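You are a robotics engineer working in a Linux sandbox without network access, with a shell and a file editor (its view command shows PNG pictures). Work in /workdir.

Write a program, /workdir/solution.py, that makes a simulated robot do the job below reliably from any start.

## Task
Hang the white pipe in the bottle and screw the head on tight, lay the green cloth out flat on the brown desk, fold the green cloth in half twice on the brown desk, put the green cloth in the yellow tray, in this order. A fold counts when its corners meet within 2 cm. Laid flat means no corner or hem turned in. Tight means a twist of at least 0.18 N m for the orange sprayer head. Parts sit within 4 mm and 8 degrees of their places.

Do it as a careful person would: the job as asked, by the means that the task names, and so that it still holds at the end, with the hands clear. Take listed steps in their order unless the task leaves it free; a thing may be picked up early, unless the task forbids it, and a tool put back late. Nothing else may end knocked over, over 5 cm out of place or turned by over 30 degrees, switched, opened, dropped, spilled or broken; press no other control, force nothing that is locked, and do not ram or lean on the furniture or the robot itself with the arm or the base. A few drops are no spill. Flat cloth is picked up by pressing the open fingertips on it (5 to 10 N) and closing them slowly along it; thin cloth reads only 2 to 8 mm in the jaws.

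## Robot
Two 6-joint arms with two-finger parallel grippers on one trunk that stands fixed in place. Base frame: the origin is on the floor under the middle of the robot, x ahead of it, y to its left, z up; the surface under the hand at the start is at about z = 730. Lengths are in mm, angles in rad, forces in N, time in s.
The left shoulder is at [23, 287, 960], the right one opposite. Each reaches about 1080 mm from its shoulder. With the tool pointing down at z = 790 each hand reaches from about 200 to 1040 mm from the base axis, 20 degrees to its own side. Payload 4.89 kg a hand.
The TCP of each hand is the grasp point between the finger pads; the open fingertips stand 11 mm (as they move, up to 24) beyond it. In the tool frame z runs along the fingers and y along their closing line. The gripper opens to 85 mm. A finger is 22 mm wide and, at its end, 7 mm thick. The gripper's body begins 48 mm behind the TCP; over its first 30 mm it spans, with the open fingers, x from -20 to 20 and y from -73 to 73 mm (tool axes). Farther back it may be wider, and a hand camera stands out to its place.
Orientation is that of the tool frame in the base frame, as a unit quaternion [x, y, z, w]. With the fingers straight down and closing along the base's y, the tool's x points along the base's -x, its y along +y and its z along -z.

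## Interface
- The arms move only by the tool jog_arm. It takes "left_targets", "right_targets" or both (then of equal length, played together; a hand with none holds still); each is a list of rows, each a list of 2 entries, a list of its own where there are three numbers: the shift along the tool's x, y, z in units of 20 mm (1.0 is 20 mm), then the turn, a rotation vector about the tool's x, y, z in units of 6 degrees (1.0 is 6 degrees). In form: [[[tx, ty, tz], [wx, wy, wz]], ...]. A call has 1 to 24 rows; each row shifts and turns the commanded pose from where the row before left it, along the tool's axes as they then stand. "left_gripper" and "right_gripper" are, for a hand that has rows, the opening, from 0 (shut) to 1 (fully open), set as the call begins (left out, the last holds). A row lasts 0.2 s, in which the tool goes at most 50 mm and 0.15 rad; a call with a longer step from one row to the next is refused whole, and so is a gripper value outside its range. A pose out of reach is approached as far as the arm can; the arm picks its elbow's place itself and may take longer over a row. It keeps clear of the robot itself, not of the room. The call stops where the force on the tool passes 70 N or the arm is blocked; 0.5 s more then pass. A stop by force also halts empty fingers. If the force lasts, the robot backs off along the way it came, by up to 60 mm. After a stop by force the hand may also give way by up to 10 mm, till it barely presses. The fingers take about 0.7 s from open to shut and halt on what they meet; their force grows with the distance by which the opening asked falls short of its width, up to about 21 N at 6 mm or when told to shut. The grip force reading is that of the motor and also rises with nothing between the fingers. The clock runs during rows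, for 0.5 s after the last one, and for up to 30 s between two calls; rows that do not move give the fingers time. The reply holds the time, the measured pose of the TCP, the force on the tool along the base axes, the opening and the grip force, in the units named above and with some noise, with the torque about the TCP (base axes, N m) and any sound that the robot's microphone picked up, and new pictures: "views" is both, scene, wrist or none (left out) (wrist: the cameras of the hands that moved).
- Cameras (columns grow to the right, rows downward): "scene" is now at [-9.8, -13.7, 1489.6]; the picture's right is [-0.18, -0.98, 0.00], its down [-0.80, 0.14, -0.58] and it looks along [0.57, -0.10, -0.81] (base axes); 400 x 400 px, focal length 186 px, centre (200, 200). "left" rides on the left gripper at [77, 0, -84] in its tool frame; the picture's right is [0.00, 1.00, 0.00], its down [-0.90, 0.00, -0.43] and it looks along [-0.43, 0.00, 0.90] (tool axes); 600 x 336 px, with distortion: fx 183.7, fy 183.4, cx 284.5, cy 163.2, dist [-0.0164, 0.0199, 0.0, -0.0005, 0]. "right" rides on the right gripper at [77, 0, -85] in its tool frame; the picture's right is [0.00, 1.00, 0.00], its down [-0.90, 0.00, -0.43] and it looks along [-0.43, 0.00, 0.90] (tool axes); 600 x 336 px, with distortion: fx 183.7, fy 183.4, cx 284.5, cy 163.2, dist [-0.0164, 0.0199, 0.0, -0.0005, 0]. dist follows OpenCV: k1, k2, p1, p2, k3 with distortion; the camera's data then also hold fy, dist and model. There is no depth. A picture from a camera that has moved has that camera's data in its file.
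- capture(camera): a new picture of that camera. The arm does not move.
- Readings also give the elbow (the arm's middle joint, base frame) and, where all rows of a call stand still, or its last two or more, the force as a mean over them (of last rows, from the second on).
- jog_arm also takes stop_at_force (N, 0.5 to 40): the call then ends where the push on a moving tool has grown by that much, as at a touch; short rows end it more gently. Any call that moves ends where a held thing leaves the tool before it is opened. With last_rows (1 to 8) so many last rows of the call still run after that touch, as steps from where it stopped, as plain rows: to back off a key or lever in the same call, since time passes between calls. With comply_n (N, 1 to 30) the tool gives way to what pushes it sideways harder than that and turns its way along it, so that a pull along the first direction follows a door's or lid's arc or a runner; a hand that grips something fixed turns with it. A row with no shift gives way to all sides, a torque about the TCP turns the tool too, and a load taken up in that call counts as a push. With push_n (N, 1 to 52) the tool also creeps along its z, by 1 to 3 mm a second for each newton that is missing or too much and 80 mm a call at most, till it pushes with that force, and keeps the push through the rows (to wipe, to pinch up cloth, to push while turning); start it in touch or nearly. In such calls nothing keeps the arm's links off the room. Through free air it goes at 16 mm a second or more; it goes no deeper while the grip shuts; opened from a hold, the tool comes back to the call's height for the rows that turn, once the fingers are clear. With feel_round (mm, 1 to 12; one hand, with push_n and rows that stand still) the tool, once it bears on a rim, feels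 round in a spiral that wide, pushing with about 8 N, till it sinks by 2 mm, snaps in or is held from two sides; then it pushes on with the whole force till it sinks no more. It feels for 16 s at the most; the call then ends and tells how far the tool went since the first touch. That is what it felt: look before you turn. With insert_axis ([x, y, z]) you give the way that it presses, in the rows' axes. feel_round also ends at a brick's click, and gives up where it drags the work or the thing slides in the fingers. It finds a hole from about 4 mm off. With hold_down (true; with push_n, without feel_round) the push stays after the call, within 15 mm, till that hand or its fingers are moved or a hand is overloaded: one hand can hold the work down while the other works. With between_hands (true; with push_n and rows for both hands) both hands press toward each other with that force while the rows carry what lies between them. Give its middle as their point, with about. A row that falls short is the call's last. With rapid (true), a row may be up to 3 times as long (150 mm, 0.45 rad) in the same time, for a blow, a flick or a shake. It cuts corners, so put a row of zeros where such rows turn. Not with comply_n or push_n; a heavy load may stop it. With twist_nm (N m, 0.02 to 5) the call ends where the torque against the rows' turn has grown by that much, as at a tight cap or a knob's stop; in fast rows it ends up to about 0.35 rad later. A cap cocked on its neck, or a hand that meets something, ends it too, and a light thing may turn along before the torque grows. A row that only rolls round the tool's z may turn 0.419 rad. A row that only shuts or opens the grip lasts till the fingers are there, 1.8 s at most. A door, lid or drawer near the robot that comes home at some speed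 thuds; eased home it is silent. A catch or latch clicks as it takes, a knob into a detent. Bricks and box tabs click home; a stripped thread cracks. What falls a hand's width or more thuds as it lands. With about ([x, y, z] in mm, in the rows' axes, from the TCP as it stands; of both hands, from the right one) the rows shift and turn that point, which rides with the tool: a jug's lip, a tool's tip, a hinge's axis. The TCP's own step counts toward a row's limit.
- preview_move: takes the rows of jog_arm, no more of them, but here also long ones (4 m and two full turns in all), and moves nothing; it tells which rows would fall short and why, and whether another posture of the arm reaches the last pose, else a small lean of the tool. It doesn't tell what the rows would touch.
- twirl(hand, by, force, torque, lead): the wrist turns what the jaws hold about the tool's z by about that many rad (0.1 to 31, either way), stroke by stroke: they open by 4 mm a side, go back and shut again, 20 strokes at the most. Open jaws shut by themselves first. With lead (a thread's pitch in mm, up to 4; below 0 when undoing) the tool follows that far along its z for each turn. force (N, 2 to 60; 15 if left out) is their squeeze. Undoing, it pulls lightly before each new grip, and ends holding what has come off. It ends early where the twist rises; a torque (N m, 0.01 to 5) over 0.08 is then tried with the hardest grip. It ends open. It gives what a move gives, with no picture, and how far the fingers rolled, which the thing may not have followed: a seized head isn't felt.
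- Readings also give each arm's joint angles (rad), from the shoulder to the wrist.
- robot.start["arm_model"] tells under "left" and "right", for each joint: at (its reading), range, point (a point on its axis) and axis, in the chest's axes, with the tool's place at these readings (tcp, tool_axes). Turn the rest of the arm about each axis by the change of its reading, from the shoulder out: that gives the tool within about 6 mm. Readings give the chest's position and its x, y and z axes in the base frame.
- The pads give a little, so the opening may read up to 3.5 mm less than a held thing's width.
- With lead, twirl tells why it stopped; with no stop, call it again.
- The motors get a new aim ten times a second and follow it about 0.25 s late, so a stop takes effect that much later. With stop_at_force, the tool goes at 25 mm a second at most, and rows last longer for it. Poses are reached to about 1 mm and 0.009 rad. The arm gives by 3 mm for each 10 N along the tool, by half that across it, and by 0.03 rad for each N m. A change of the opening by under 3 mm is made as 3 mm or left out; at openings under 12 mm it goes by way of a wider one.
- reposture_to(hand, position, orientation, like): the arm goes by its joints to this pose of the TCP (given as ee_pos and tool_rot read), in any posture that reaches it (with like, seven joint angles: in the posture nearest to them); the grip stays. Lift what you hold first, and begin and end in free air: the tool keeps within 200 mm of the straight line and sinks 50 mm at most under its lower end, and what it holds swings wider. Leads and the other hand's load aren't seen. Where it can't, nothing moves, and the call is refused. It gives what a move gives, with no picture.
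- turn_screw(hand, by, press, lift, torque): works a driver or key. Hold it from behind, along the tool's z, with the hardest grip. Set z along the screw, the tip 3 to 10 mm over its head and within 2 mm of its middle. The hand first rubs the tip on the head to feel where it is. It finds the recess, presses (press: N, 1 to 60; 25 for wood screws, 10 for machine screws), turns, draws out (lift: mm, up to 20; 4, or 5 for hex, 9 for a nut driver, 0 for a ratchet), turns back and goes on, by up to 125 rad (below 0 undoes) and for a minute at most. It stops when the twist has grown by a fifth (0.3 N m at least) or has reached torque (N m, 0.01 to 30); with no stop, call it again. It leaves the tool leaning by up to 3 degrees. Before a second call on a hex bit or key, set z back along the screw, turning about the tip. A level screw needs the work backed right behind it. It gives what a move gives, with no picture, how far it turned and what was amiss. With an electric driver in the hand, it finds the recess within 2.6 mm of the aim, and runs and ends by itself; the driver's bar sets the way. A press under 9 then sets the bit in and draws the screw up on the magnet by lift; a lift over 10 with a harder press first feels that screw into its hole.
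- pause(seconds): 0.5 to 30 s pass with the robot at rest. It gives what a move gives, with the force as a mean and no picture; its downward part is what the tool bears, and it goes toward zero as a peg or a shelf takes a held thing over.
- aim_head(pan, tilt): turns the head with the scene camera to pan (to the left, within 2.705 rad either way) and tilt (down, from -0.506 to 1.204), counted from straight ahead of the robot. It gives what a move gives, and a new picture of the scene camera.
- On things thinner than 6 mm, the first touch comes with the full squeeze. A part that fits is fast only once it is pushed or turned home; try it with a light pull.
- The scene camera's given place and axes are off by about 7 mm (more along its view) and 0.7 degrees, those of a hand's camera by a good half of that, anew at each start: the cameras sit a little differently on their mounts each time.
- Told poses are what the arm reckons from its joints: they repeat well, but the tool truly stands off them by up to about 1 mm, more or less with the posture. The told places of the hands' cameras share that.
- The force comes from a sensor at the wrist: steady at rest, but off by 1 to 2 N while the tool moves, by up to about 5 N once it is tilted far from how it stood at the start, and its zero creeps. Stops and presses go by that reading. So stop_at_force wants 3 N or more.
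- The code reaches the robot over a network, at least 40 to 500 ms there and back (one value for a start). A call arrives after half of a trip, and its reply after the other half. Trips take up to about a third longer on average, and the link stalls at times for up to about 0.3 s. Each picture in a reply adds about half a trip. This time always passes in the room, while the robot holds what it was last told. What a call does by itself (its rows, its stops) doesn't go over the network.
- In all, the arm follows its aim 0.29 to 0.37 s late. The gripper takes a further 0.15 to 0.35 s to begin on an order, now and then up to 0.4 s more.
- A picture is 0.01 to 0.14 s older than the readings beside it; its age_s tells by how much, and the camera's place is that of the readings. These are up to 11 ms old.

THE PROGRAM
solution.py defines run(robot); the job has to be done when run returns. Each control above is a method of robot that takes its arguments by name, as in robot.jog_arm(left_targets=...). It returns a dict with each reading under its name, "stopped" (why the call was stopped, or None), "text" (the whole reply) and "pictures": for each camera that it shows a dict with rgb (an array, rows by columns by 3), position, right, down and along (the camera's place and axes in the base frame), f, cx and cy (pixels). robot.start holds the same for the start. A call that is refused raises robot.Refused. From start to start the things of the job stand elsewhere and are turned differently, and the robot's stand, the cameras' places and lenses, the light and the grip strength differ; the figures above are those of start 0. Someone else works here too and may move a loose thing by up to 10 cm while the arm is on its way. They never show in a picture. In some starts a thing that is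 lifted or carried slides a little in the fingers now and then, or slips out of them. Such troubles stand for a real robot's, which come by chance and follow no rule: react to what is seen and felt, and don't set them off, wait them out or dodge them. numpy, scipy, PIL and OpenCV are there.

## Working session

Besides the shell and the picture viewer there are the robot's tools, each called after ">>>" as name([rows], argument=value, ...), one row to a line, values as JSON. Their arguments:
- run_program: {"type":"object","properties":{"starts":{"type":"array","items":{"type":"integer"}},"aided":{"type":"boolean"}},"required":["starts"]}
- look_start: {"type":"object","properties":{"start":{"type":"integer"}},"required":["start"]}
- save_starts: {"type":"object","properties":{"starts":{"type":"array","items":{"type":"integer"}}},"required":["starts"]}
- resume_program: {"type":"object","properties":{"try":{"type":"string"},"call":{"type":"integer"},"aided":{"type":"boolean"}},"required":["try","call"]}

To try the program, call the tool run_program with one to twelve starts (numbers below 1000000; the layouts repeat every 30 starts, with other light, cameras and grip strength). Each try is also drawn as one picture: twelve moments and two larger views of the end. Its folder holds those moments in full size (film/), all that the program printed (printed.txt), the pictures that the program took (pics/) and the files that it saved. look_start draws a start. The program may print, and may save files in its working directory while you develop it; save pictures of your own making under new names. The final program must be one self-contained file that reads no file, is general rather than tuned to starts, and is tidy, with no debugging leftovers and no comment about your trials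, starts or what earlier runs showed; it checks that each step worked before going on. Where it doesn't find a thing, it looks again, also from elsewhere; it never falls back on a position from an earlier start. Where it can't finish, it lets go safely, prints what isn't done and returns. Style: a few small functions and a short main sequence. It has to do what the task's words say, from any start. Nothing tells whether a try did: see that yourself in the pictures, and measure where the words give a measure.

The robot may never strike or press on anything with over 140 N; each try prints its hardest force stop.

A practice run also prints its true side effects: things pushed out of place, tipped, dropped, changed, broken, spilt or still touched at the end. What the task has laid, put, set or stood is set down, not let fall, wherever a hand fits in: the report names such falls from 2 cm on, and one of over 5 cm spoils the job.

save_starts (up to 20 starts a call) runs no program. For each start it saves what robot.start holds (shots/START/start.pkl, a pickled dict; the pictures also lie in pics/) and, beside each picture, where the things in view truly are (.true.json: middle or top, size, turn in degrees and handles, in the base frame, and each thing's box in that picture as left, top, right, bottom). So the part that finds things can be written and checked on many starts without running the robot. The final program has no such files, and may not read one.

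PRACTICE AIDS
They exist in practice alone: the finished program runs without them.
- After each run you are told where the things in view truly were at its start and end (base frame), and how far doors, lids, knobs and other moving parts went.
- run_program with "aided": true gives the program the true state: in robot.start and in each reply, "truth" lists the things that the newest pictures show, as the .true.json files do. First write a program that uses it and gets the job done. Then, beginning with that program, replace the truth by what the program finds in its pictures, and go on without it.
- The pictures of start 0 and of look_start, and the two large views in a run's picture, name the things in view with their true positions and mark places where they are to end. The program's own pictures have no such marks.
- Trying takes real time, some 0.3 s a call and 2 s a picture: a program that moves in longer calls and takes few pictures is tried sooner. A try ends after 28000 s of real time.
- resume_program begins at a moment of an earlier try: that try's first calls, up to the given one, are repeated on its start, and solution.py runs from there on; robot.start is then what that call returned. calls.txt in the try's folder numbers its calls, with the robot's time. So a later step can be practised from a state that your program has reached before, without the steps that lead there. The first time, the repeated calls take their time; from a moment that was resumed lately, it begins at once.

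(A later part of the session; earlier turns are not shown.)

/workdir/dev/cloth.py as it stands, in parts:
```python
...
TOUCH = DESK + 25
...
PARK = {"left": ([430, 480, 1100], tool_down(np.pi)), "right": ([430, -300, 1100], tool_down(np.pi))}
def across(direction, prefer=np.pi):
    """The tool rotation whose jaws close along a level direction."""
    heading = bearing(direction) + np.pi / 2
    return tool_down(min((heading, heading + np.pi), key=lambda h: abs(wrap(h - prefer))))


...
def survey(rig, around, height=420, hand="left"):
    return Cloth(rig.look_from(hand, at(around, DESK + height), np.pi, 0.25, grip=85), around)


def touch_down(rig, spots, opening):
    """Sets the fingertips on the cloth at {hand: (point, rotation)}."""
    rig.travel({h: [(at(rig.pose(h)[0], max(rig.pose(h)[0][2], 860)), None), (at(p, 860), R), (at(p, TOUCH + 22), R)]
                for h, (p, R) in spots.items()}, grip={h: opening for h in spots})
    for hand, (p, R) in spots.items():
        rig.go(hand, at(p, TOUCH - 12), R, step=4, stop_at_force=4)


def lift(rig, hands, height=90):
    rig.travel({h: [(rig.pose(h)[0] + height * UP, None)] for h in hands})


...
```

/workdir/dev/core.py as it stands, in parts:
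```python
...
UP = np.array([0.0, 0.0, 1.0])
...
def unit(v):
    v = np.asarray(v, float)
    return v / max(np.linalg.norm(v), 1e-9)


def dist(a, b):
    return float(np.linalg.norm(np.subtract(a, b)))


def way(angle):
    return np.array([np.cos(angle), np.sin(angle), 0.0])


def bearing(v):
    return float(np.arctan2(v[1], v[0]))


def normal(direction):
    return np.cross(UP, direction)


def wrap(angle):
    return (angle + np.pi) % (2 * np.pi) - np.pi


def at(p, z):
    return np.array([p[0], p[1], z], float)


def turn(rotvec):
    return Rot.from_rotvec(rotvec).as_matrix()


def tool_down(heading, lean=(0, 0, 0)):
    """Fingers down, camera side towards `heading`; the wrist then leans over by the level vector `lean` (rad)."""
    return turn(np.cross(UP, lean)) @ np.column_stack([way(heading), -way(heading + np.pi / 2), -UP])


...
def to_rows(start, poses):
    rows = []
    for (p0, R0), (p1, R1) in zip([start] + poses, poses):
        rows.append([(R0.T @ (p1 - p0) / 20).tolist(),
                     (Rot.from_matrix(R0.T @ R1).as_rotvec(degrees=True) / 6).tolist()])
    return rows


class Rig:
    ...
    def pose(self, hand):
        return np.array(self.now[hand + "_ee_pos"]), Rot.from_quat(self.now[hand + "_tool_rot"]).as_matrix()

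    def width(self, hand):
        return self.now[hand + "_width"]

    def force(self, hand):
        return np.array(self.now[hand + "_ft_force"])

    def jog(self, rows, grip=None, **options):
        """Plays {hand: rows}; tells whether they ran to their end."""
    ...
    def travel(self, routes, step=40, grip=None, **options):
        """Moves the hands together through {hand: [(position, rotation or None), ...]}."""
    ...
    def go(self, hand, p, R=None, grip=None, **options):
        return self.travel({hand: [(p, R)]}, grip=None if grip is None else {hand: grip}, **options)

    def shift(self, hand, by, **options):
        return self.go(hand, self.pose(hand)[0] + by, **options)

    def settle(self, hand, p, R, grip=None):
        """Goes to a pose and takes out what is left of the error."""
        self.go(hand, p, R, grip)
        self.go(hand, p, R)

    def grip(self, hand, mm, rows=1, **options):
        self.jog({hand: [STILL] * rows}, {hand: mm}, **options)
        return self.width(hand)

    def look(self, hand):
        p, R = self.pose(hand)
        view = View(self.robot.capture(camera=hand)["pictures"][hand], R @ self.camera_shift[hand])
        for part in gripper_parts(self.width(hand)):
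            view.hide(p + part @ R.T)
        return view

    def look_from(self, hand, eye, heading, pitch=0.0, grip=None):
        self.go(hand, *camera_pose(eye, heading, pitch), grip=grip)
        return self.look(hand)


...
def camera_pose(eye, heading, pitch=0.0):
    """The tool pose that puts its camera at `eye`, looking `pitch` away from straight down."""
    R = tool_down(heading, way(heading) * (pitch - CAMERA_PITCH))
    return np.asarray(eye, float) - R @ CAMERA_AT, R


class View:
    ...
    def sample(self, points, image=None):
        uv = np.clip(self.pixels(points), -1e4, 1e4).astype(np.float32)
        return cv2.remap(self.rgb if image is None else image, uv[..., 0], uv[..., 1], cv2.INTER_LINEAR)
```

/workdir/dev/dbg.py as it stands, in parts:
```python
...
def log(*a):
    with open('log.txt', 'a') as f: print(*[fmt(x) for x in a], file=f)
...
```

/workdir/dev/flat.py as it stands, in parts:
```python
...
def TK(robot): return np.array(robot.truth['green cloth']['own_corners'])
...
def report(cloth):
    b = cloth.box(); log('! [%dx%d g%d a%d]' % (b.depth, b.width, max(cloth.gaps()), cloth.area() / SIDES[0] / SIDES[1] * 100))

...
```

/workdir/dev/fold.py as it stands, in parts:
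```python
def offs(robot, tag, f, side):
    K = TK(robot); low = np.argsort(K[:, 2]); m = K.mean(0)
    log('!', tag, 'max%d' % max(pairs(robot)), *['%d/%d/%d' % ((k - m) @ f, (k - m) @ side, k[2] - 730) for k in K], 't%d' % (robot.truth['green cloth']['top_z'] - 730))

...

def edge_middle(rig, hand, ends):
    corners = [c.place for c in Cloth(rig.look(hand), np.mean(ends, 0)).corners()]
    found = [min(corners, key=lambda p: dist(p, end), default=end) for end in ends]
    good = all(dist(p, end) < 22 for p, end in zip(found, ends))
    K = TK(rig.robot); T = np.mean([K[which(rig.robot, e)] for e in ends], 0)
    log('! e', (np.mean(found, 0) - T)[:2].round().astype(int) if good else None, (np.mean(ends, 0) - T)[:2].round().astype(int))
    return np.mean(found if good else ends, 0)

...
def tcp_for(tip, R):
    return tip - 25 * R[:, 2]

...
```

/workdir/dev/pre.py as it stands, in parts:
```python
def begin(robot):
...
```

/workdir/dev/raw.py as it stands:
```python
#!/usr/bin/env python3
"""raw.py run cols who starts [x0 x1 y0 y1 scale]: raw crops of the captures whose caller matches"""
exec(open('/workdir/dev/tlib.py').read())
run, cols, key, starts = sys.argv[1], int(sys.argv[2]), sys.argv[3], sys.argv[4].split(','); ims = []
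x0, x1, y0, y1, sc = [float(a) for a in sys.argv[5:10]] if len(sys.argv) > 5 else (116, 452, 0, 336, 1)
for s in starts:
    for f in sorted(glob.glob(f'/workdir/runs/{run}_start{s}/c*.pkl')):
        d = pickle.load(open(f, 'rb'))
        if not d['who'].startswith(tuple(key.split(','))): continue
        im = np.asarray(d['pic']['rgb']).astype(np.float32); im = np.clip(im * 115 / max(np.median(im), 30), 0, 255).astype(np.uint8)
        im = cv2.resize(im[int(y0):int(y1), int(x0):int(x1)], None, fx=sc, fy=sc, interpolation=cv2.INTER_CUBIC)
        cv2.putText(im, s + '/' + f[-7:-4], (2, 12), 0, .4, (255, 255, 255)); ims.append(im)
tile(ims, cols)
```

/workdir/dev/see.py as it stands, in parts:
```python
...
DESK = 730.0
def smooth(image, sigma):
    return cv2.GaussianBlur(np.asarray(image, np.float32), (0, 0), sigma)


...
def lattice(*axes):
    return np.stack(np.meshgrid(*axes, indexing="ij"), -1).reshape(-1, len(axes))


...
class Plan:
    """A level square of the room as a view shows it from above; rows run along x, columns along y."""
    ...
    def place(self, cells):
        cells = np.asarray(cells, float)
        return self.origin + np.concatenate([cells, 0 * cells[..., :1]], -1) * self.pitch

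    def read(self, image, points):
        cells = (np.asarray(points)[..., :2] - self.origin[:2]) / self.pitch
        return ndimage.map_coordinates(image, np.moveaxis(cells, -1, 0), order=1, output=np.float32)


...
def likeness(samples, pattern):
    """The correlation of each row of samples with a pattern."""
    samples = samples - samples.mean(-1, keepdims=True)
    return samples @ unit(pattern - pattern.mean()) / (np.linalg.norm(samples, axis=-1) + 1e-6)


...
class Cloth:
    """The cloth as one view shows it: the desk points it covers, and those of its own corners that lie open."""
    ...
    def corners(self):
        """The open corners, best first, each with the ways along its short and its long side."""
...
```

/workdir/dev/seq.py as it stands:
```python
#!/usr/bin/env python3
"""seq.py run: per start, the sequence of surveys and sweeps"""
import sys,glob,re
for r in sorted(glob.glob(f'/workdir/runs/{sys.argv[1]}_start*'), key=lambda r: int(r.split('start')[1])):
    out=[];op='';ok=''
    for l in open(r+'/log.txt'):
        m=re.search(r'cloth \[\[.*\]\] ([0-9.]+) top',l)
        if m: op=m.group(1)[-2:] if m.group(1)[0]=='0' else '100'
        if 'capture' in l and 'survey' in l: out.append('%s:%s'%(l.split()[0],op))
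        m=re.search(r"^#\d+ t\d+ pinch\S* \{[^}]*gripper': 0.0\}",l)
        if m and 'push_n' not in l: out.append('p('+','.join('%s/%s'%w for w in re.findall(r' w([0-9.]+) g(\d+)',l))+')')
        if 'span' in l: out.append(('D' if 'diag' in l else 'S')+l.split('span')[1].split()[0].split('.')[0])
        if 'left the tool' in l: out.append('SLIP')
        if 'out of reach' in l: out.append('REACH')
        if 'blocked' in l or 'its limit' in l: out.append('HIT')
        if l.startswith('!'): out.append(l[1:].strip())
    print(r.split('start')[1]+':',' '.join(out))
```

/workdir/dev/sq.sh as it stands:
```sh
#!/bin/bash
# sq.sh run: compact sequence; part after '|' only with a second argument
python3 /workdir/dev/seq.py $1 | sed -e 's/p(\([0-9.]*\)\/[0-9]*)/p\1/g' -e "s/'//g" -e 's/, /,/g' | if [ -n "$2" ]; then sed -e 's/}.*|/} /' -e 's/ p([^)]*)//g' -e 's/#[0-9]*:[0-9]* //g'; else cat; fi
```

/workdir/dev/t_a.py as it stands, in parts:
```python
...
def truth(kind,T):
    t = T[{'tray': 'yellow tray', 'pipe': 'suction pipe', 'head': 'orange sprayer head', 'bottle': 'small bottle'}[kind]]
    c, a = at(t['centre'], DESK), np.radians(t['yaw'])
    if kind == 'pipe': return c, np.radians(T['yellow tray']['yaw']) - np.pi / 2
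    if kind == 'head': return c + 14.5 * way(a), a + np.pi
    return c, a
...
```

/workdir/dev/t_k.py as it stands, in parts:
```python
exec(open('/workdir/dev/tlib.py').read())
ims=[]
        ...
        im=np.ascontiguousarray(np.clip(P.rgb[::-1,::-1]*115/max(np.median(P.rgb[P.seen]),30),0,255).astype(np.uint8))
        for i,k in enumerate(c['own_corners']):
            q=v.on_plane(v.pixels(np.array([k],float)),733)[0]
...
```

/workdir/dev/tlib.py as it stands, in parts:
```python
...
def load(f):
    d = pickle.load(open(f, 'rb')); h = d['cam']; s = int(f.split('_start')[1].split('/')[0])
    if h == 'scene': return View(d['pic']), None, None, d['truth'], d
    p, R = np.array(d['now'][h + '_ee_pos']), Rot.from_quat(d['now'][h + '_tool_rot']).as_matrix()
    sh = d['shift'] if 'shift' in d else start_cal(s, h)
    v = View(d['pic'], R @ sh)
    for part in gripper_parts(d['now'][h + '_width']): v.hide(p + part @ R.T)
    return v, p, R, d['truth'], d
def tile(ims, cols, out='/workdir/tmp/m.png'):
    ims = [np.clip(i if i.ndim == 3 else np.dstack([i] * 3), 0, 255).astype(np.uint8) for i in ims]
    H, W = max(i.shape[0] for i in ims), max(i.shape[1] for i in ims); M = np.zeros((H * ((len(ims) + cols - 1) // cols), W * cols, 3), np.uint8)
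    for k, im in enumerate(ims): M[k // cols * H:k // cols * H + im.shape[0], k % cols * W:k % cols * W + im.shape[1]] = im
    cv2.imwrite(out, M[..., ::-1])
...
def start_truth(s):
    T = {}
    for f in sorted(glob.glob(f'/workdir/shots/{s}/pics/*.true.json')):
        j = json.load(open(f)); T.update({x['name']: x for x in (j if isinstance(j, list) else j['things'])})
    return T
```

```bash
cd /workdir/dev; cat > e35.py <<'E'

def frame(robot):
    c = robot.truth['green cloth']; K = at(TK(robot).mean(0), DESK); Q = [at(q, DESK) for q in c['corners']]
    Q.sort(key=lambda q: dist(q, K)); C = Q[3]; S, M = Q[1], Q[2]
    return K, S, M, C

def spine_pinch(rig, p, d, bite, opening, tilt, press):
    R = turn(np.cross(UP, d) * -tilt) @ across(d, np.pi)
    touch_down(rig, {'right': (p + bite * d - 25 * R[:, 2] * [1, 1, 0], R)}, opening)
    rig.grip('right', 0, 5, push_n=press)
    rig.go('right', rig.pose('right')[0] + 6 * UP, grip=0, step=4); log('! w', rig.width('right'))
    return across(d, np.pi)

def lay(rig, p, d, L, R, tag):
    rig.travel({'right': [(at(p + 20 * d, TOUCH + 60), R), (at(p + 0.7 * L * d, TOUCH + L), R), (at(p + L * d, TOUCH + L + 30), R)]}, step=20); offs(rig.robot, 'air', -d, normal(d))
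    rig.go('left', *camera_pose(at(p + L * d + 260 * unit(Y - X), 880), 0.75 * np.pi, 1.3), grip=85); rig.look('left'); rig.go('left', *PARK['left'])
    rig.travel({'right': [(at(p + (L + 15) * d, TOUCH + L + 10), R), (at(p - 20 * d, TOUCH + 3), R)]}, step=12)
    rig.grip('right', 35, 2); lift(rig, ['right']); offs(rig.robot, tag, -d, normal(d))
    report(survey(rig, p + 60 * d, 230, 'right'))

def run(robot):
    robot, rig = begin(robot); rig.look('right')
    K, S, M, C = frame(robot); log('!', K, S, M, C); d = unit(K + S - M - C)
    offs(robot, '0', -d, normal(d))
    for n in range(2):
        K, S, M, C = frame(robot); p = (M + C) / 2
        lay(rig, p, d, 140, spine_pinch(rig, p, d, 12, 50, 0.12, 7), 'T')
E
./mk.sh core.py see.py cloth.py dbg.py pre.py flat.py arc.py fold.py e35.py
```

```text
(no output)
```

>>> resume_program(try="040_start8", call=100, aided=true)

```text
start 8: the program ran to its end; ended at 297 s after 28 calls; force stops 0; side effects: none; picture: runs/044_start8/film.png
truly, at the start (base frame, mm): small bottle middle [666.0, -435.0, 809.0], turned -93.0 degrees; suction pipe middle [618.0, -291.0, 741.0], turned -93.0 degrees; orange sprayer head middle [567.0, -415.0, 764.0], turned -93.0 degrees; green cloth middle [707.0, 222.0, 753.0], its own corners [[738.0, 220.0, 731.0], [760.0, 141.0, 742.0], [659.0, 180.0, 755.0], [739.0, 330.0, 732.0]], 21% lying open; brown desk top [713.0, -45.0, 730.0], turned -90.0 degrees; round tray top [615.0, -352.0, 734.0], turned -93.0 degrees; yellow tray middle [615.0, -352.0, 756.0], turned -93.0 degrees
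truly, at the end (base frame, mm): small bottle middle [666.0, -435.0, 809.0], turned -93.0 degrees; suction pipe middle [618.0, -291.0, 741.0], turned -93.0 degrees; orange sprayer head middle [567.0, -415.0, 764.0], turned -93.0 degrees; green cloth middle [596.0, 160.0, 741.0], its own corners [[604.0, 47.0, 732.0], [532.0, 129.0, 732.0], [490.0, 130.0, 732.0], [644.0, 52.0, 736.0]], 31% lying open; brown desk top [713.0, -45.0, 730.0], turned -90.0 degrees; round tray top [615.0, -352.0, 734.0], turned -93.0 degrees
```

```bash
cd /workdir/dev; ./sq.sh 044; cat > rv.py <<'E'
#!/usr/bin/env python3
"""rv.py run cols [who]: all captures of a run, cropped"""
exec(open('/workdir/dev/tlib.py').read())
ims=[]
for f in sorted(glob.glob(f'/workdir/runs/{sys.argv[1]}_start*/c*.pkl')):
    d=pickle.load(open(f,'rb'))
    if d['cam']=='scene' or d['who'] in ('begin','') or (len(sys.argv)>3 and not any(k in d['who'] for k in sys.argv[3].split(','))): continue
    im=np.asarray(d['pic']['rgb']).astype(np.float32)[:250,159:409]; im=np.clip(im*115/max(np.median(im),30),0,255).astype(np.uint8)
    cv2.putText(im,f.split('start')[1].split('/')[0]+'/'+f[-7:-4],(2,12),0,.4,(255,255,255)); ims.append(im)
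tile(ims,int(sys.argv[2]))
E
python3 rv.py 044 4
```

```text
8: [521.5,26.2,730.0] [659.0,34.0,730.0] [510.0,181.0,730.0] [647.0,189.0,730.0] 0 max13 4/-3/2 2/-1/1 -1/0/9 -5/5/7 t16 w 9.40 air max74 -1/12/1 34/-25/25 -16/-9/40 -16/23/1 t187 T max113 -26/13/1 57/-17/1 6/-40/1 -37/43/6 t43 #15:28 [161x168 g47 a25] w 2.00 air max107 -14/21/1 43/-24/21 1/-43/54 -29/45/2 t190 T max172 -45/33/2 42/-32/2 46/-74/2 -43/73/6 t41 #28:31 [192x183 g64 a29]
```

View /workdir/tmp/m.png

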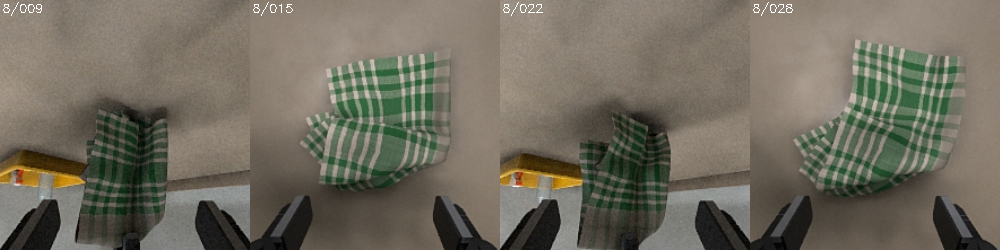

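```bash
cd /workdir/dev
grep -h "drag.*push_n" ../runs/040_start*/log.txt | grep -o 'F\[[^]]*\]' | head -30 | tr '\n' ' '; python3 - <<'E'
exec(open('/workdir/dev/tlib.py').read())
ims=[]
for s in range(30):
    T=start_truth(s); d=T['brown desk']; print(s,[v for k,v in d.items() if k in('top','centre','yaw','size')],end='; ')
for s in (0,3,7,12,18,25):
    d=pickle.load(open(f'/workdir/shots/{s}/start.pkl','rb')); ims.append(np.asarray(d['pictures']['left']['rgb'])[:, 40:560])
tile(ims,3)
E
```

```text
F[0, 0, 2] F[-1, 1, 4] F[-1, 0, 4] F[-2, -1, 6] F[-2, 0, 4] F[-1, 0, 5] F[-1, -1, 5] F[1, 0, 4] F[2, 0, 5] F[-1, -1, 4] F[-2, 0, 4] F[-1, 0, 5] F[-1, -1, 3] F[-1, 0, 2] F[0, 0, 3] F[-2, 0, 6] F[-1, -1, 5] F[-1, -1, 3] F[-2, 0, 5] F[-1, 0, 4] F[-1, 0, 5] F[1, 0, 4] F[1, 0, 4] F[-1, -1, 4] F[-2, 0, 4] F[-1, 0, 4] F[-1, 0, 4] F[-1, 0, 5] F[-1, 0, 4] F[-1, 0, 3] 0 [[613.0, -95.0, 730.0], [1180.0, 826.0], -90.0]; 1 [[713.0, -145.0, 730.0], [1180.0, 826.0], -90.0]; 2 [[613.0, -45.0, 730.0], [1180.0, 826.0], -90.0]; 3 [[663.0, -95.0, 730.0], [1180.0, 826.0], -90.0]; 4 [[713.0, 5.0, 730.0], [1180.0, 826.0], -90.0]; 5 [[713.0, -145.0, 730.0], [1180.0, 826.0], -90.0]; 6 [[613.0, -45.0, 730.0], [1180.0, 826.0], -90.0]; 7 [[663.0, -45.0, 730.0], [1180.0, 826.0], -90.0]; 8 [[713.0, -45.0, 730.0], [1180.0, 826.0], -90.0]; 9 [[613.0, -45.0, 730.0], [1180.0, 826.0], -90.0]; 10 [[663.0, 5.0, 730.0], [1180.0, 826.0], -90.0]; 11 [[663.0, 5.0, 730.0], [1180.0, 826.0], -90.0]; 12 [[713.0, -45.0, 730.0], [1180.0, 826.0], -90.0]; 13 [[613.0, -145.0, 730.0], [1180.0, 826.0], -90.0]; 14 [[713.0, 5.0, 730.0], [1180.0, 826.0], -90.0]; 15 [[713.0, 5.0, 730.0], [1180.0, 826.0], -90.0]; 16 [[663.0, -95.0, 730.0], [1180.0, 826.0], -90.0]; 17 [[663.0, -95.0, 730.0], [1180.0, 826.0], -90.0]; 18 [[713.0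, 5.0, 730.0], [1180.0, 826.0], -90.0]; 19 [[713.0, -145.0, 730.0], [1180.0, 826.0], -90.0]; 20 [[713.0, -45.0, 730.0], [1180.0, 826.0], -90.0]; 21 [[713.0, -45.0, 730.0], [1180.0, 826.0], -90.0]; 22 [[613.0, -45.0, 730.0], [1180.0, 826.0], -90.0]; 23 [[663.0, 5.0, 730.0], [1180.0, 826.0], -90.0]; 24 [[663.0, -45.0, 730.0], [1180.0, 826.0], -90.0]; 25 [[663.0, -95.0, 730.0], [1180.0, 826.0], -90.0]; 26 [[613.0, -45.0, 730.0], [1180.0, 826.0], -90.0]; 27 [[663.0, -145.0, 730.0], [1180.0, 826.0], -90.0]; 28 [[713.0, -95.0, 730.0], [1180.0, 826.0], -90.0]; 29 [[613.0, 5.0, 730.0], [1180.0, 826.0], -90.0]; 
```

View /workdir/tmp/m.png

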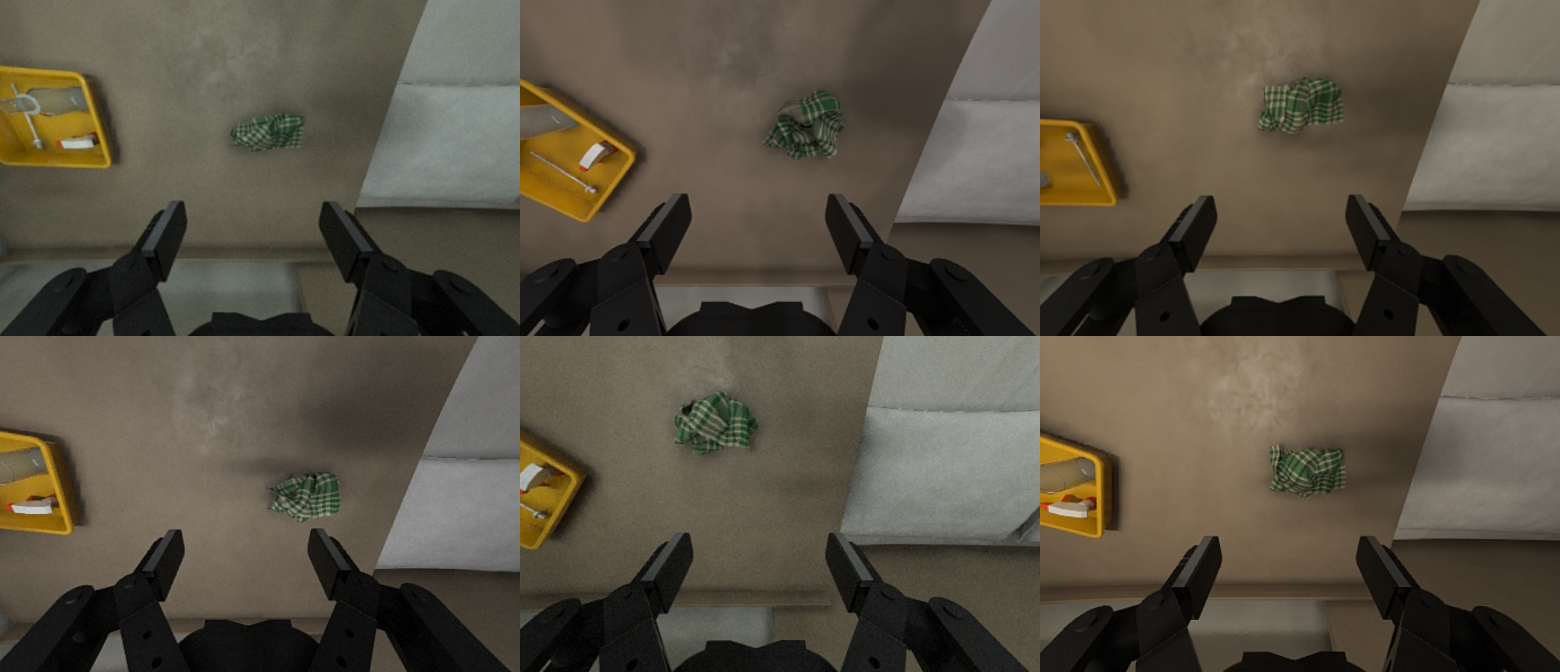

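```bash
cd /workdir/dev; cat > e36.py <<'E'

def frame(robot):
    c = robot.truth['green cloth']; K = at(TK(robot).mean(0), DESK); Q = [at(q, DESK) for q in c['corners']]
    Q.sort(key=lambda q: dist(q, K)); C = Q[3]; S, M = Q[1], Q[2]
    return K, S, M, C

def kk(robot, tag):
    K, S, M, C = frame(robot); offs(robot, tag, unit(K - M), unit(S - K)); log('!', K[:2].round())

def steer(rig, hand, p, R, goal, angle, opening, force):
    touch_down(rig, {hand: (p, R)}, opening)
    z = rig.pose(hand)[0][2]; n = int(max(dist(p, goal) / 10, abs(angle) / 0.06)) + 1
    poses = [(at(p + (goal - p) * s, z), turn(UP * angle * s) @ R) for s in np.arange(n + 1) / n]
    rig.jog({hand: to_rows(poses[0], poses[1:])}, push_n=force)
    lift(rig, [hand], 60)

def run(robot):
    robot, rig = begin(robot); rig.look('right'); edge = 545
    rig.go('right', *PARK['right']); kk(robot, '0')
    K, S, M, C = frame(robot); d = unit(K - C); angle = wrap(np.pi / 2 - bearing(d)); L = dist(K, C)
    p = C + 50 * d; goal = at([560, edge + 30 - L + 50], DESK)
    steer(rig, 'left', p, tool_down(bearing(d)), goal, angle, 50, 3); kk(robot, 'moved')
    survey(rig, goal + 80 * Y, 230)
    K, S, M, C = frame(robot)
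    rig.look_from('left', at(K + 200 * Y - 200 * X, 800), 0.75 * np.pi, 1.3)
    R = tool_down(np.pi, 1.1 * Y)
    p = at(K, DESK + 2) + 5 * R[:, 2]
    rig.go('left', p - 70 * R[:, 2] + 60 * UP, R, grip=50)
    rig.settle('left', at(p + 60 * Y, p[2] + 8), R); rig.look('left')
E
./mk.sh core.py see.py cloth.py dbg.py pre.py flat.py arc.py fold.py e36.py
```

```text
(no output)
```

>>> resume_program(try="040_start8", call=100, aided=true)

```text
start 8: the program ran to its end; ended at 272 s after 16 calls; force stops 0; side effects: none; picture: runs/045_start8/film.png
truly, at the start (base frame, mm): small bottle middle [666.0, -435.0, 809.0], turned -93.0 degrees; suction pipe middle [618.0, -291.0, 741.0], turned -93.0 degrees; orange sprayer head middle [567.0, -415.0, 764.0], turned -93.0 degrees; green cloth middle [707.0, 222.0, 753.0], its own corners [[738.0, 220.0, 731.0], [760.0, 141.0, 742.0], [659.0, 180.0, 755.0], [739.0, 330.0, 732.0]], 21% lying open; brown desk top [713.0, -45.0, 730.0], turned -90.0 degrees; round tray top [615.0, -352.0, 734.0], turned -93.0 degrees; yellow tray middle [615.0, -352.0, 756.0], turned -93.0 degrees
truly, at the end (base frame, mm): small bottle middle [666.0, -435.0, 809.0], turned -93.0 degrees; suction pipe middle [618.0, -291.0, 741.0], turned -93.0 degrees; orange sprayer head middle [567.0, -415.0, 764.0], turned -93.0 degrees; green cloth middle [532.0, 449.0, 734.0], its own corners [[478.0, 531.0, 732.0], [476.0, 529.0, 731.0], [484.0, 536.0, 740.0], [470.0, 526.0, 739.0]], 27% lying open; brown desk top [713.0, -45.0, 730.0], turned -90.0 degrees; round tray top [615.0, -352.0, 734.0], turned -93.0 degrees; yellow tray middle [615.0, -352.0, 756.0], turned -93.0 degrees
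```

```bash
cd /workdir/dev; ./sq.sh 045; grep -v '^ *=' ../runs/045_start8/log.txt | cut -c1-220 | tail -16; python3 raw.py 045 3 look_from,run,\  8 0 600 0 336 0.85
```

```text
8: 0 max13 -3/-3/2 -2/-1/1 1/0/9 5/5/7 t16 [522.0,26.0] moved max17 0/0/2 0/1/1 -5/-7/10 5/6/9 t22 [477.0,530.0] #10:27
! [522.0, 26.0]
#4 t247 touch_down<steer {'left_gripper': 0.5882352941176471} l [615.9, 149.5, 776.6] F[0, 0, 0] Tz0.01 w50.3 g0
#5 t249 touch_down<steer {'stop_at_force': 4} l [616.8, 149.7, 756.4] F[0, 1, 2] Tz0.01 w50.7 g1 stopped in row 8 (left hand): the force on the tool changed by as much as was asked; the commanded pose now lies on the row
#6 t255 steer {'push_n': 3} l [584.0, 303.7, 756.1] F[0, -1, 2] Tz-0.01 w50.3 g0
#7 t259 steer {'push_n': 3} l [559.3, 419.5, 755.1] F[0, -1, 3] Tz-0.01 w50.7 g1
#8 t260 lift<steer  l [559.1, 420.0, 814.5] F[0, 0, 0] Tz-0.01 w50.3 g0
! moved max17 0/0/2 0/1/1 -5/-7/10 5/6/9 t22
! [477.0, 530.0]
#9 t263 look_from<survey {'left_gripper': 1.0} l [619.5, 499.6, 861.1] F[0, 0, 0] Tz0.01 w85.0 g0
#10 capture left look_from<survey
#11 t266 look_from  l [358.3, 649.6, 804.0] F[1, 2, 1] Tz-0.20 w85.0 g0
#12 capture left look_from
#13 t269  {'left_gripper': 0.5882352941176471} l [476.7, 587.6, 821.5] F[1, 2, 0] Tz-0.13 w50.3 g0
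#14 t271 settle  l [476.6, 586.0, 737.8] F[2, 3, 1] Tz-0.22 w50.3 g0
#15 t272 settle  l [476.6, 586.0, 737.6] F[2, 3, 1] Tz-0.18 w50.3 g0
#16 capture left 
```

View /workdir/tmp/m.png

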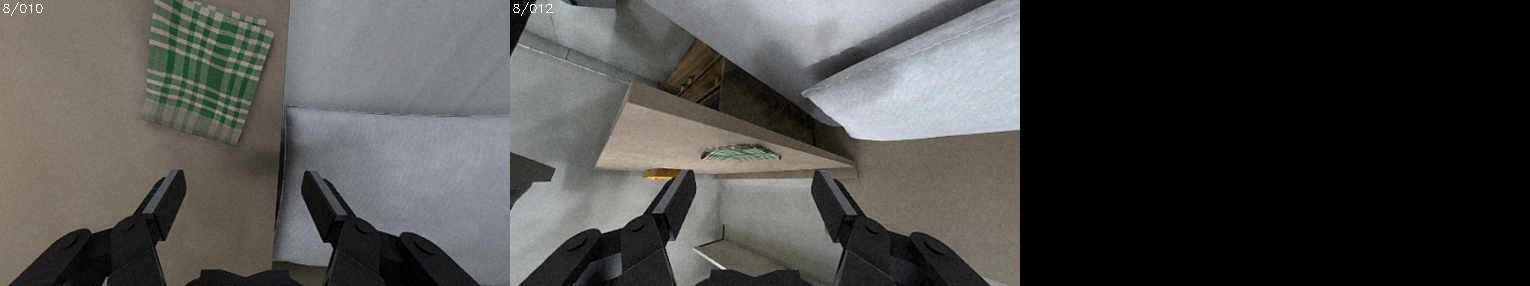

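```bash
cd /workdir/dev; cat > e37.py <<'E'

def frame(robot):
    c = robot.truth['green cloth']; K = at(TK(robot).mean(0), DESK); Q = [at(q, DESK) for q in c['corners']]
    Q.sort(key=lambda q: dist(q, K)); C = Q[3]; S, M = sorted(Q[1:3], key=lambda q: dist(q, K))
    return K, S, M, C

def kk(robot, tag):
    K, S, M, C = frame(robot); offs(robot, tag, unit(K - M), unit(S - K)); log('!', K[:2].round(), np.degrees(bearing(K - S)))

def shove(rig, middle, ahead, half, angle, radius, run):
    R = tool_down(min((bearing(ahead), bearing(-ahead)), key=lambda h: abs(wrap(h + angle / 2 - np.pi))))
    p = middle - (half + 23) * ahead
    touch_down(rig, {'left': (p, R)}, 80)
    z = rig.pose('left')[0][2]; pivot = middle + np.sign(angle) * radius * normal(ahead)
    poses = [(at(p, z), R)]
    for a in np.linspace(0, angle, int(abs(angle) / 0.07) + 2):
        poses.append((at(pivot + turn(UP * a) @ (p + 12 * ahead - pivot), z), turn(UP * a) @ R))
    (q, Q), n = poses[-1], int(run / 12) + 1
    poses += [(q + turn(UP * angle) @ ahead * run * s, Q) for s in np.arange(1, n + 1) / n]
    rig.jog({'left': to_rows(poses[0], poses[1:])}, push_n=2)
    rig.shift('left', 4 * UP - 8 * turn(UP * angle) @ ahead)
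    lift(rig, ['left'], 60)

def run(robot):
    robot, rig = begin(robot); rig.look('right'); edge = 545
    rig.go('right', *PARK['right']); kk(robot, '0')
    K, S, M, C = frame(robot); d = unit(K + M - S - C); angle = wrap(np.pi / 2 - bearing(d)); m = (K + S + M + C) / 4
    end = m - 120 * normal(d) + 120 * normal(Y)
    shove(rig, m, d, 69, angle, 120, edge + 28 - 69 - end[1]); kk(robot, 'moved')
    K, S, M, C = frame(robot)
    survey(rig, (K + C) / 2 + 40 * Y, 230)
    survey(rig, [700, edge + 60, 0], 200); survey(rig, [700, edge + 140, 0], 200)
    R = tool_down(np.pi, 1.1 * Y)
    p = at(K, DESK + 2) + 5 * R[:, 2]
    rig.go('left', p - 70 * R[:, 2] + 60 * UP, R, grip=50)
    rig.settle('left', at(p + 60 * Y, p[2] + 8), R); rig.look('left')
E
./mk.sh core.py see.py cloth.py dbg.py pre.py flat.py arc.py fold.py e37.py
```

```text
(no output)
```

>>> resume_program(try="040_start8", call=100, aided=true)

```text
start 8: the program ran to its end; ended at 277 s after 20 calls; force stops 0; side effects: none; picture: runs/046_start8/film.png
truly, at the start (base frame, mm): small bottle middle [666.0, -435.0, 809.0], turned -93.0 degrees; suction pipe middle [618.0, -291.0, 741.0], turned -93.0 degrees; orange sprayer head middle [567.0, -415.0, 764.0], turned -93.0 degrees; green cloth middle [707.0, 222.0, 753.0], its own corners [[738.0, 220.0, 731.0], [760.0, 141.0, 742.0], [659.0, 180.0, 755.0], [739.0, 330.0, 732.0]], 21% lying open; brown desk top [713.0, -45.0, 730.0], turned -90.0 degrees; round tray top [615.0, -352.0, 734.0], turned -93.0 degrees; yellow tray middle [615.0, -352.0, 756.0], turned -93.0 degrees
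truly, at the end (base frame, mm): small bottle middle [666.0, -435.0, 809.0], turned -93.0 degrees; suction pipe middle [618.0, -291.0, 741.0], turned -93.0 degrees; orange sprayer head middle [567.0, -415.0, 764.0], turned -93.0 degrees; green cloth middle [451.0, 505.0, 734.0], its own corners [[378.0, 569.0, 730.0], [377.0, 567.0, 730.0], [373.0, 566.0, 739.0], [369.0, 560.0, 738.0]], 27% lying open; brown desk top [713.0, -45.0, 730.0], turned -90.0 degrees; round tray top [615.0, -352.0, 734.0], turned -93.0 degrees; yellow tray middle [615.0, -352.0, 756.0], turned -93.0 degrees
```

```bash
cd /workdir/dev; ./sq.sh 046; grep -v '^ *=' ../runs/046_start8/log.txt | cut -c1-200 | grep shove; sed -i "s/if not d\['who'\].startswith(tuple(key.split(','))): continue/if key != '-' and not d['who'].startswith(tuple(key.split(','))): continue/" raw.py; python3 raw.py 046 3 - 8 0 600 0 336 0.85
```

```text
8: 0 max13 -3/-3/2 -2/-1/1 1/0/9 5/5/7 t16 [522.0,26.0] -176.77 moved max15 -3/-3/0 -2/-1/0 1/0/9 5/5/8 t15 [374.0,566.0] 91.98 #12:27 #14:27 #16:27
#4 t247 touch_down<shove {'left_gripper': 0.9411764705882353} l [676.5, 113.7, 775.9] F[0, 0, 0] Tz-0.01 w80.3 g0
#5 t250 touch_down<shove {'stop_at_force': 4} l [676.9, 113.7, 742.6] F[0, 0, 1] Tz0.00 w80.3 g0
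#6 t255 shove {'push_n': 2} l [464.1, 139.5, 742.7] F[0, -1, 0] Tz-0.01 w80.3 g0
#7 t261 shove {'push_n': 2} l [458.4, 412.2, 742.9] F[-1, -1, 1] Tz-0.01 w80.0 g0
#8 t262 shove {'push_n': 2} l [459.5, 423.9, 742.8] F[0, -1, 2] Tz-0.02 w80.0 g1
#9 t263 shove  l [458.4, 415.8, 746.1] F[0, 0, 0] Tz-0.01 w80.0 g0
#10 t264 lift<shove  l [457.9, 415.7, 806.0] F[0, 0, 0] Tz0.00 w80.0 g0
```

View /workdir/tmp/m.png

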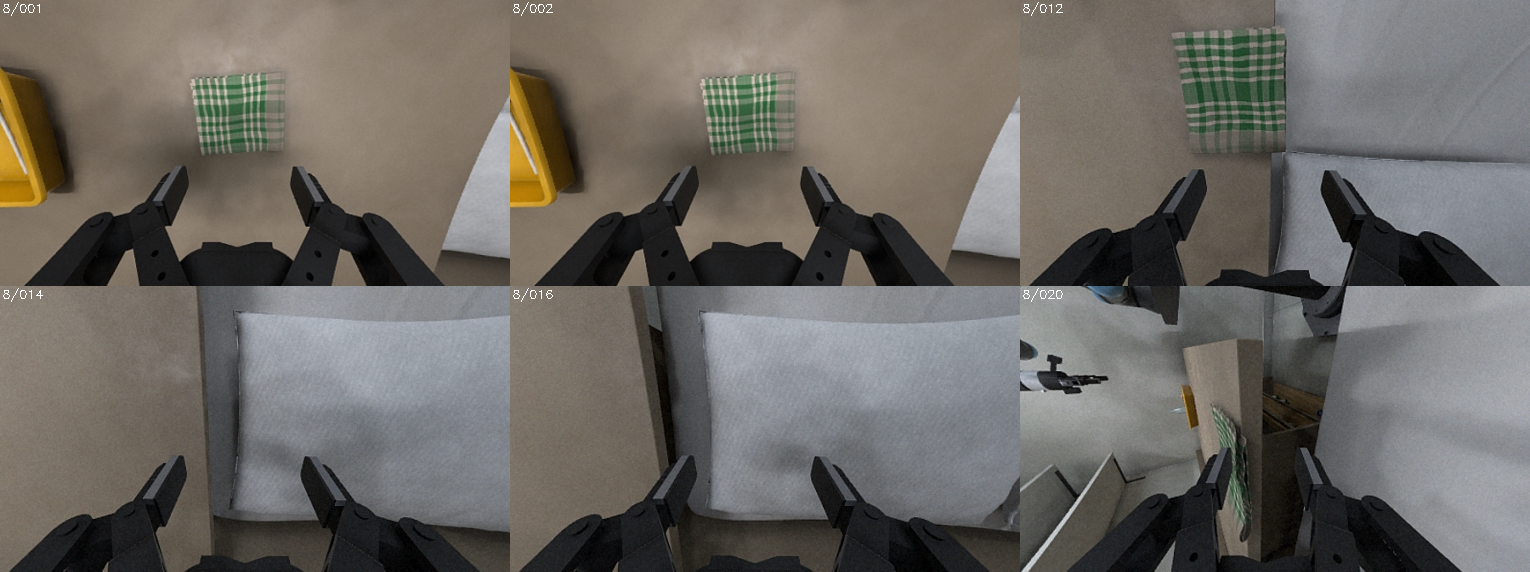

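```bash
cd /workdir/dev; cat > t_pil.py <<'E'
exec(open('/workdir/dev/tlib.py').read())
a,b=[load(f'/workdir/runs/046_start8/c0{n}.pkl')[0] for n in (14,16)]
for x in (450,520,600,680,760):
  out=[]
  for y in (600,650,720,800):
    best=[]
    for z in np.arange(400,730,4.):
        g=lattice(np.arange(-25,26,1.5)+x,np.arange(-25,26,1.5)+y,[z])[None]
        A,B=[v.sample(g,smooth(v.rgb.mean(2),.7)-smooth(v.rgb.mean(2),3))[0] for v in (a,b)]
        best.append((float(likeness(A[None],B)[0]),z))
    out.append('%d(%.2f)'%max(best)[::-1])
  print(x,*out)
E
python3 t_pil.py
cat > e38.py <<'E'

def clamp(rig, K, d, R, inside):
    p = at(K + inside * d, DESK + 4) - 21 * R[:, 2]
    rig.go('left', p - 50 * d + 100 * UP, R, grip=44)
    rig.settle('left', p - 50 * d + 2 * UP, R)
    rig.go('left', p + 2 * UP, R, step=6, stop_at_force=5)
    log('! w', rig.grip('left', 0, 3), rig.force('left'))

def run(robot):
    robot, rig = begin(robot); rig.look('left'); edge = 545
    K, S, M, C = frame(robot); d = unit(C - K); kk(robot, '0')
    shove(rig, (K + S + M + C) / 4, unit(K + M - S - C), 69, 0.3, 60, 0); kk(robot, 'more')
    K, S, M, C = frame(robot); d = unit(C - K)
    R = tool_down(bearing(normal(d)) + np.pi, -1.15 * d)
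    clamp(rig, K, d, R, 26); kk(robot, 'held')
    p = rig.pose('left')[0]; L = 185; V = tool_down(bearing(normal(d)) + np.pi)
    H = tool_down(bearing(normal(d)) + np.pi, -0.6 * d)
    rig.travel({'left': [(at(p + 15 * d, TOUCH + 50), H), (at(p + 120 * d, TOUCH + 170), V), (at(p + 160 * d, TOUCH + L + 40), V)]}, step=20); kk(robot, 'air')
    q = at([560, 200], DESK)
    rig.go('left', at(q + L * d, TOUCH + L + 40), V)
    rig.go('right', *camera_pose(at(q + L * d + 260 * unit(-Y - X), 880), -0.75 * np.pi, 1.3), grip=85); rig.look('right'); rig.go('right', *PARK['right'])
    rig.travel({'left': [(at(q + (L + 15) * d, TOUCH + L + 10), V), (tcp_for(at(q - 10 * d, DESK + 14), H), H)]}, step=12); kk(robot, 'down')
    rig.travel({'left': [(rig.pose('left')[0] + 8 * UP, None)] * 2}, grip={'left': 24})
    rig.shift('left', -70 * rig.pose('left')[1][:, 2], step=15); kk(robot, 'T')
    report(survey(rig, q + 60 * d, 230))
E
sed -n '1,/^def run/p' e37.py | head -n -1 > sh.py; ./mk.sh core.py see.py cloth.py dbg.py pre.py flat.py arc.py fold.py sh.py e38.py; grep -n . ../runs/046_start8/calls.txt | sed -n '108,116p'
```

```text
450 492(0.22) 492(0.37) 476(0.07) 456(0.15)
520 420(0.48) 508(0.74) 492(0.60) 504(0.44)
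600 616(0.71) 616(0.56) 620(0.54) 624(0.66)
680 612(0.58) 416(0.46) 676(0.45) 684(0.35)
760 596(0.75) 508(0.41) 688(0.49) 696(0.55)
108:108 261.8 s jog_arm
109:109 262.9 s jog_arm
110:110 264.1 s jog_arm
111:111 267.5 s jog_arm
112:112 267.6 s capture
113:113 270.0 s jog_arm
114:114 270.2 s capture
115:115 271.6 s jog_arm
116:116 271.7 s capture
```

```bash
cd /workdir/dev; python3 - <<'E'
s=open('e38.py').read()
s=s.replace("""    K, S, M, C = frame(robot); d = unit(C - K); kk(robot, '0')
    shove(rig, (K + S + M + C) / 4, unit(K + M - S - C), 69, 0.3, 60, 0); kk(robot, 'more')
""","""    rig.go('right', *PARK['right']); kk(robot, '0')
    K, S, M, C = frame(robot); d = unit(K + M - S - C); e = way(1.05); angle = wrap(1.05 - bearing(d)); m = (K + S + M + C) / 4
    end = m - 100 * normal(d) + 100 * normal(e) + turn(UP * angle) @ (K - m)
    shove(rig, m, d, 69, angle, 100, (edge + 40 - end[1]) / e[1]); kk(robot, 'moved')
""")
open('e38.py','w').write(s)
E
./mk.sh core.py see.py cloth.py dbg.py pre.py flat.py arc.py fold.py sh.py e38.py
```

```text
(no output)
```

>>> resume_program(try="040_start8", call=100, aided=true)

```text
start 8: the program ran to its end; ended at 305 s after 26 calls; force stops 0; side effects: none; picture: runs/047_start8/film.png
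truly, at the start (base frame, mm): small bottle middle [666.0, -435.0, 809.0], turned -93.0 degrees; suction pipe middle [618.0, -291.0, 741.0], turned -93.0 degrees; orange sprayer head middle [567.0, -415.0, 764.0], turned -93.0 degrees; green cloth middle [707.0, 222.0, 753.0], its own corners [[738.0, 220.0, 731.0], [760.0, 141.0, 742.0], [659.0, 180.0, 755.0], [739.0, 330.0, 732.0]], 21% lying open; brown desk top [713.0, -45.0, 730.0], turned -90.0 degrees; round tray top [615.0, -352.0, 734.0], turned -93.0 degrees; yellow tray middle [615.0, -352.0, 756.0], turned -93.0 degrees
truly, at the end (base frame, mm): small bottle middle [666.0, -435.0, 809.0], turned -93.0 degrees; suction pipe middle [618.0, -291.0, 741.0], turned -93.0 degrees; orange sprayer head middle [567.0, -415.0, 764.0], turned -93.0 degrees; green cloth middle [577.0, 153.0, 734.0], its own corners [[548.0, 247.0, 732.0], [545.0, 248.0, 731.0], [543.0, 241.0, 743.0], [538.0, 240.0, 740.0]], 28% lying open; brown desk top [713.0, -45.0, 730.0], turned -90.0 degrees; round tray top [615.0, -352.0, 734.0], turned -93.0 degrees; yellow tray middle [615.0, -352.0, 756.0], turned -93.0 degrees
```

```bash
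cd /workdir/dev; ./sq.sh 047; grep -v '^ *=' ../runs/047_start8/log.txt | cut -c1-250 | grep clamp; python3 rv.py 047 4
```

```text
8: 0 max13 -3/-3/2 -2/-1/1 1/0/9 5/5/7 t16 [522.0,26.0] -176.77 moved max15 -4/-3/-3 -2/0/-7 1/0/8 5/4/6 t16 [581.0,586.0] 62.55 w 4.70 [1.4,1.2,5.7] held max12 -3/-3/16 -3/0/15 1/0/20 5/4/18 t20 [582.0,584.0] 60.68 air max13 5/5/249 2/2/251 0/-1/254 -6/-6/253 t254 [643.0,429.0] -146.89 down max12 -4/-3/35 -1/-2/35 0/0/41 5/5/38 t41 [550.0,223.0] 55.40 T max14 -2/-4/2 0/-4/1 -1/2/13 2/6/10 t14 [544.0,244.0] 62.16 #26:28 [132x147 g10 a21]
#11 t270 clamp {'left_gripper': 0.5176470588235295} l [565.4, 625.9, 844.3] F[2, 2, 0] Tz-0.24 w44.1 g0
#12 t271 settle<clamp  l [564.9, 625.8, 743.7] F[1, 2, 1] Tz-0.21 w44.1 g0
#13 t272 settle<clamp  l [564.9, 625.6, 745.0] F[1, 2, 1] Tz-0.24 w44.1 g0
#14 t275 clamp {'stop_at_force': 5} l [583.2, 579.6, 744.5] F[2, 3, 1] Tz-0.32 w44.1 g0
#15 t277 grip<clamp {'left_gripper': 0.0} l [583.5, 579.3, 745.4] F[1, 1, 6] Tz-0.25 w4.7 g30
```

View /workdir/tmp/m.png

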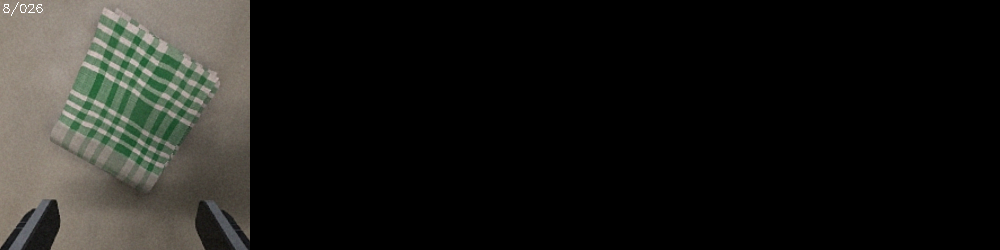

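```bash
cd /workdir/dev
cat > t_e.py <<'E'
exec(open('/workdir/dev/tlib.py').read())
ims=[]
for r in sorted(glob.glob('/workdir/runs/040_start*'),key=lambda r:int(r.split('start')[1])):
    out=[]
    for f in sorted(glob.glob(r+'/c*.pkl')):
        d=pickle.load(open(f,'rb'))
        if not d['who'].startswith('edge_middle'): continue
        v,p,R,T,d=load(f); K=np.array(T['green cloth']['own_corners'],float)
        cs=Cloth(v,p).corners()
        for i in sorted(np.argsort(np.linalg.norm(K[:,:2]-p[:2],axis=1))[:2]):
            c=min(cs,key=lambda c:dist(c.place[:2],K[i,:2]),default=None)
            ok=c and dist(c.place[:2],K[i,:2])<40
            out.append('%d:%s z%d d%d'%(i,'%d/%d'%(c.fit*100,dist(c.place[:2],K[i,:2])) if ok else '-',K[i,2]-730,dist(K[i],K[i-2])))
            P=Plan(v,K[i],45,732,0.72); im=np.ascontiguousarray(np.clip(P.rgb[::-1,::-1]*115/max(np.median(P.rgb[P.seen]),30),0,255).astype(np.uint8))
            cv2.circle(im,(62,62),1,(255,0,0),-1); cv2.putText(im,r.split('start')[1]+' '+out[-1].split()[0],(2,10),0,.35,(255,255,255)); ims.append(im)
    print(r.split('start')[1],*out,sep=' | ')
tile(ims,12)
E
python3 t_e.py
```

```text
0 | 2:87/2 z4 d410 | 3:81/7 z1 d413 | 0:77/6 z3 d410 | 1:87/4 z4 d413
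1 | 2:83/2 z7 d413 | 3:77/6 z1 d413 | 0:70/2 z5 d413 | 1:87/5 z3 d413
3 | 0:86/0 z1 d415 | 1:81/6 z1 d413 | 2:81/8 z1 d415 | 3:80/5 z12 d413
4 | 2:84/0 z1 d419 | 3:80/3 z1 d387 | 0:78/7 z1 d419 | 1:67/23 z12 d387
5 | 2:82/1 z1 d409 | 3:80/6 z1 d413 | 0:76/7 z1 d409 | 1:86/3 z3 d413
6 | 2:85/1 z7 d414 | 3:79/8 z1 d413 | 0:81/4 z1 d414 | 1:86/4 z1 d413
8 | 2:86/3 z1 d411 | 3:81/4 z1 d417 | 0:75/8 z2 d411 | 1:86/3 z1 d417
9 | 0:87/2 z5 d413 | 3:78/0 z1 d417 | 1:86/4 z6 d417 | 2:85/2 z1 d413
10 | 0:89/2 z1 d415 | 1:57/21 z1 d403 | 2:81/5 z1 d415 | 3:79/5 z10 d403
11 | 2:82/1 z8 d415 | 3:80/5 z1 d412 | 0:77/3 z1 d415 | 1:82/5 z9 d412
14 | 0:85/2 z2 d417 | 3:87/2 z1 d415 | 1:86/2 z1 d415 | 2:85/4 z7 d417
16 | 2:85/5 z1 d408 | 3:77/6 z1 d414 | 0:78/3 z5 d408 | 1:87/6 z1 d414
```

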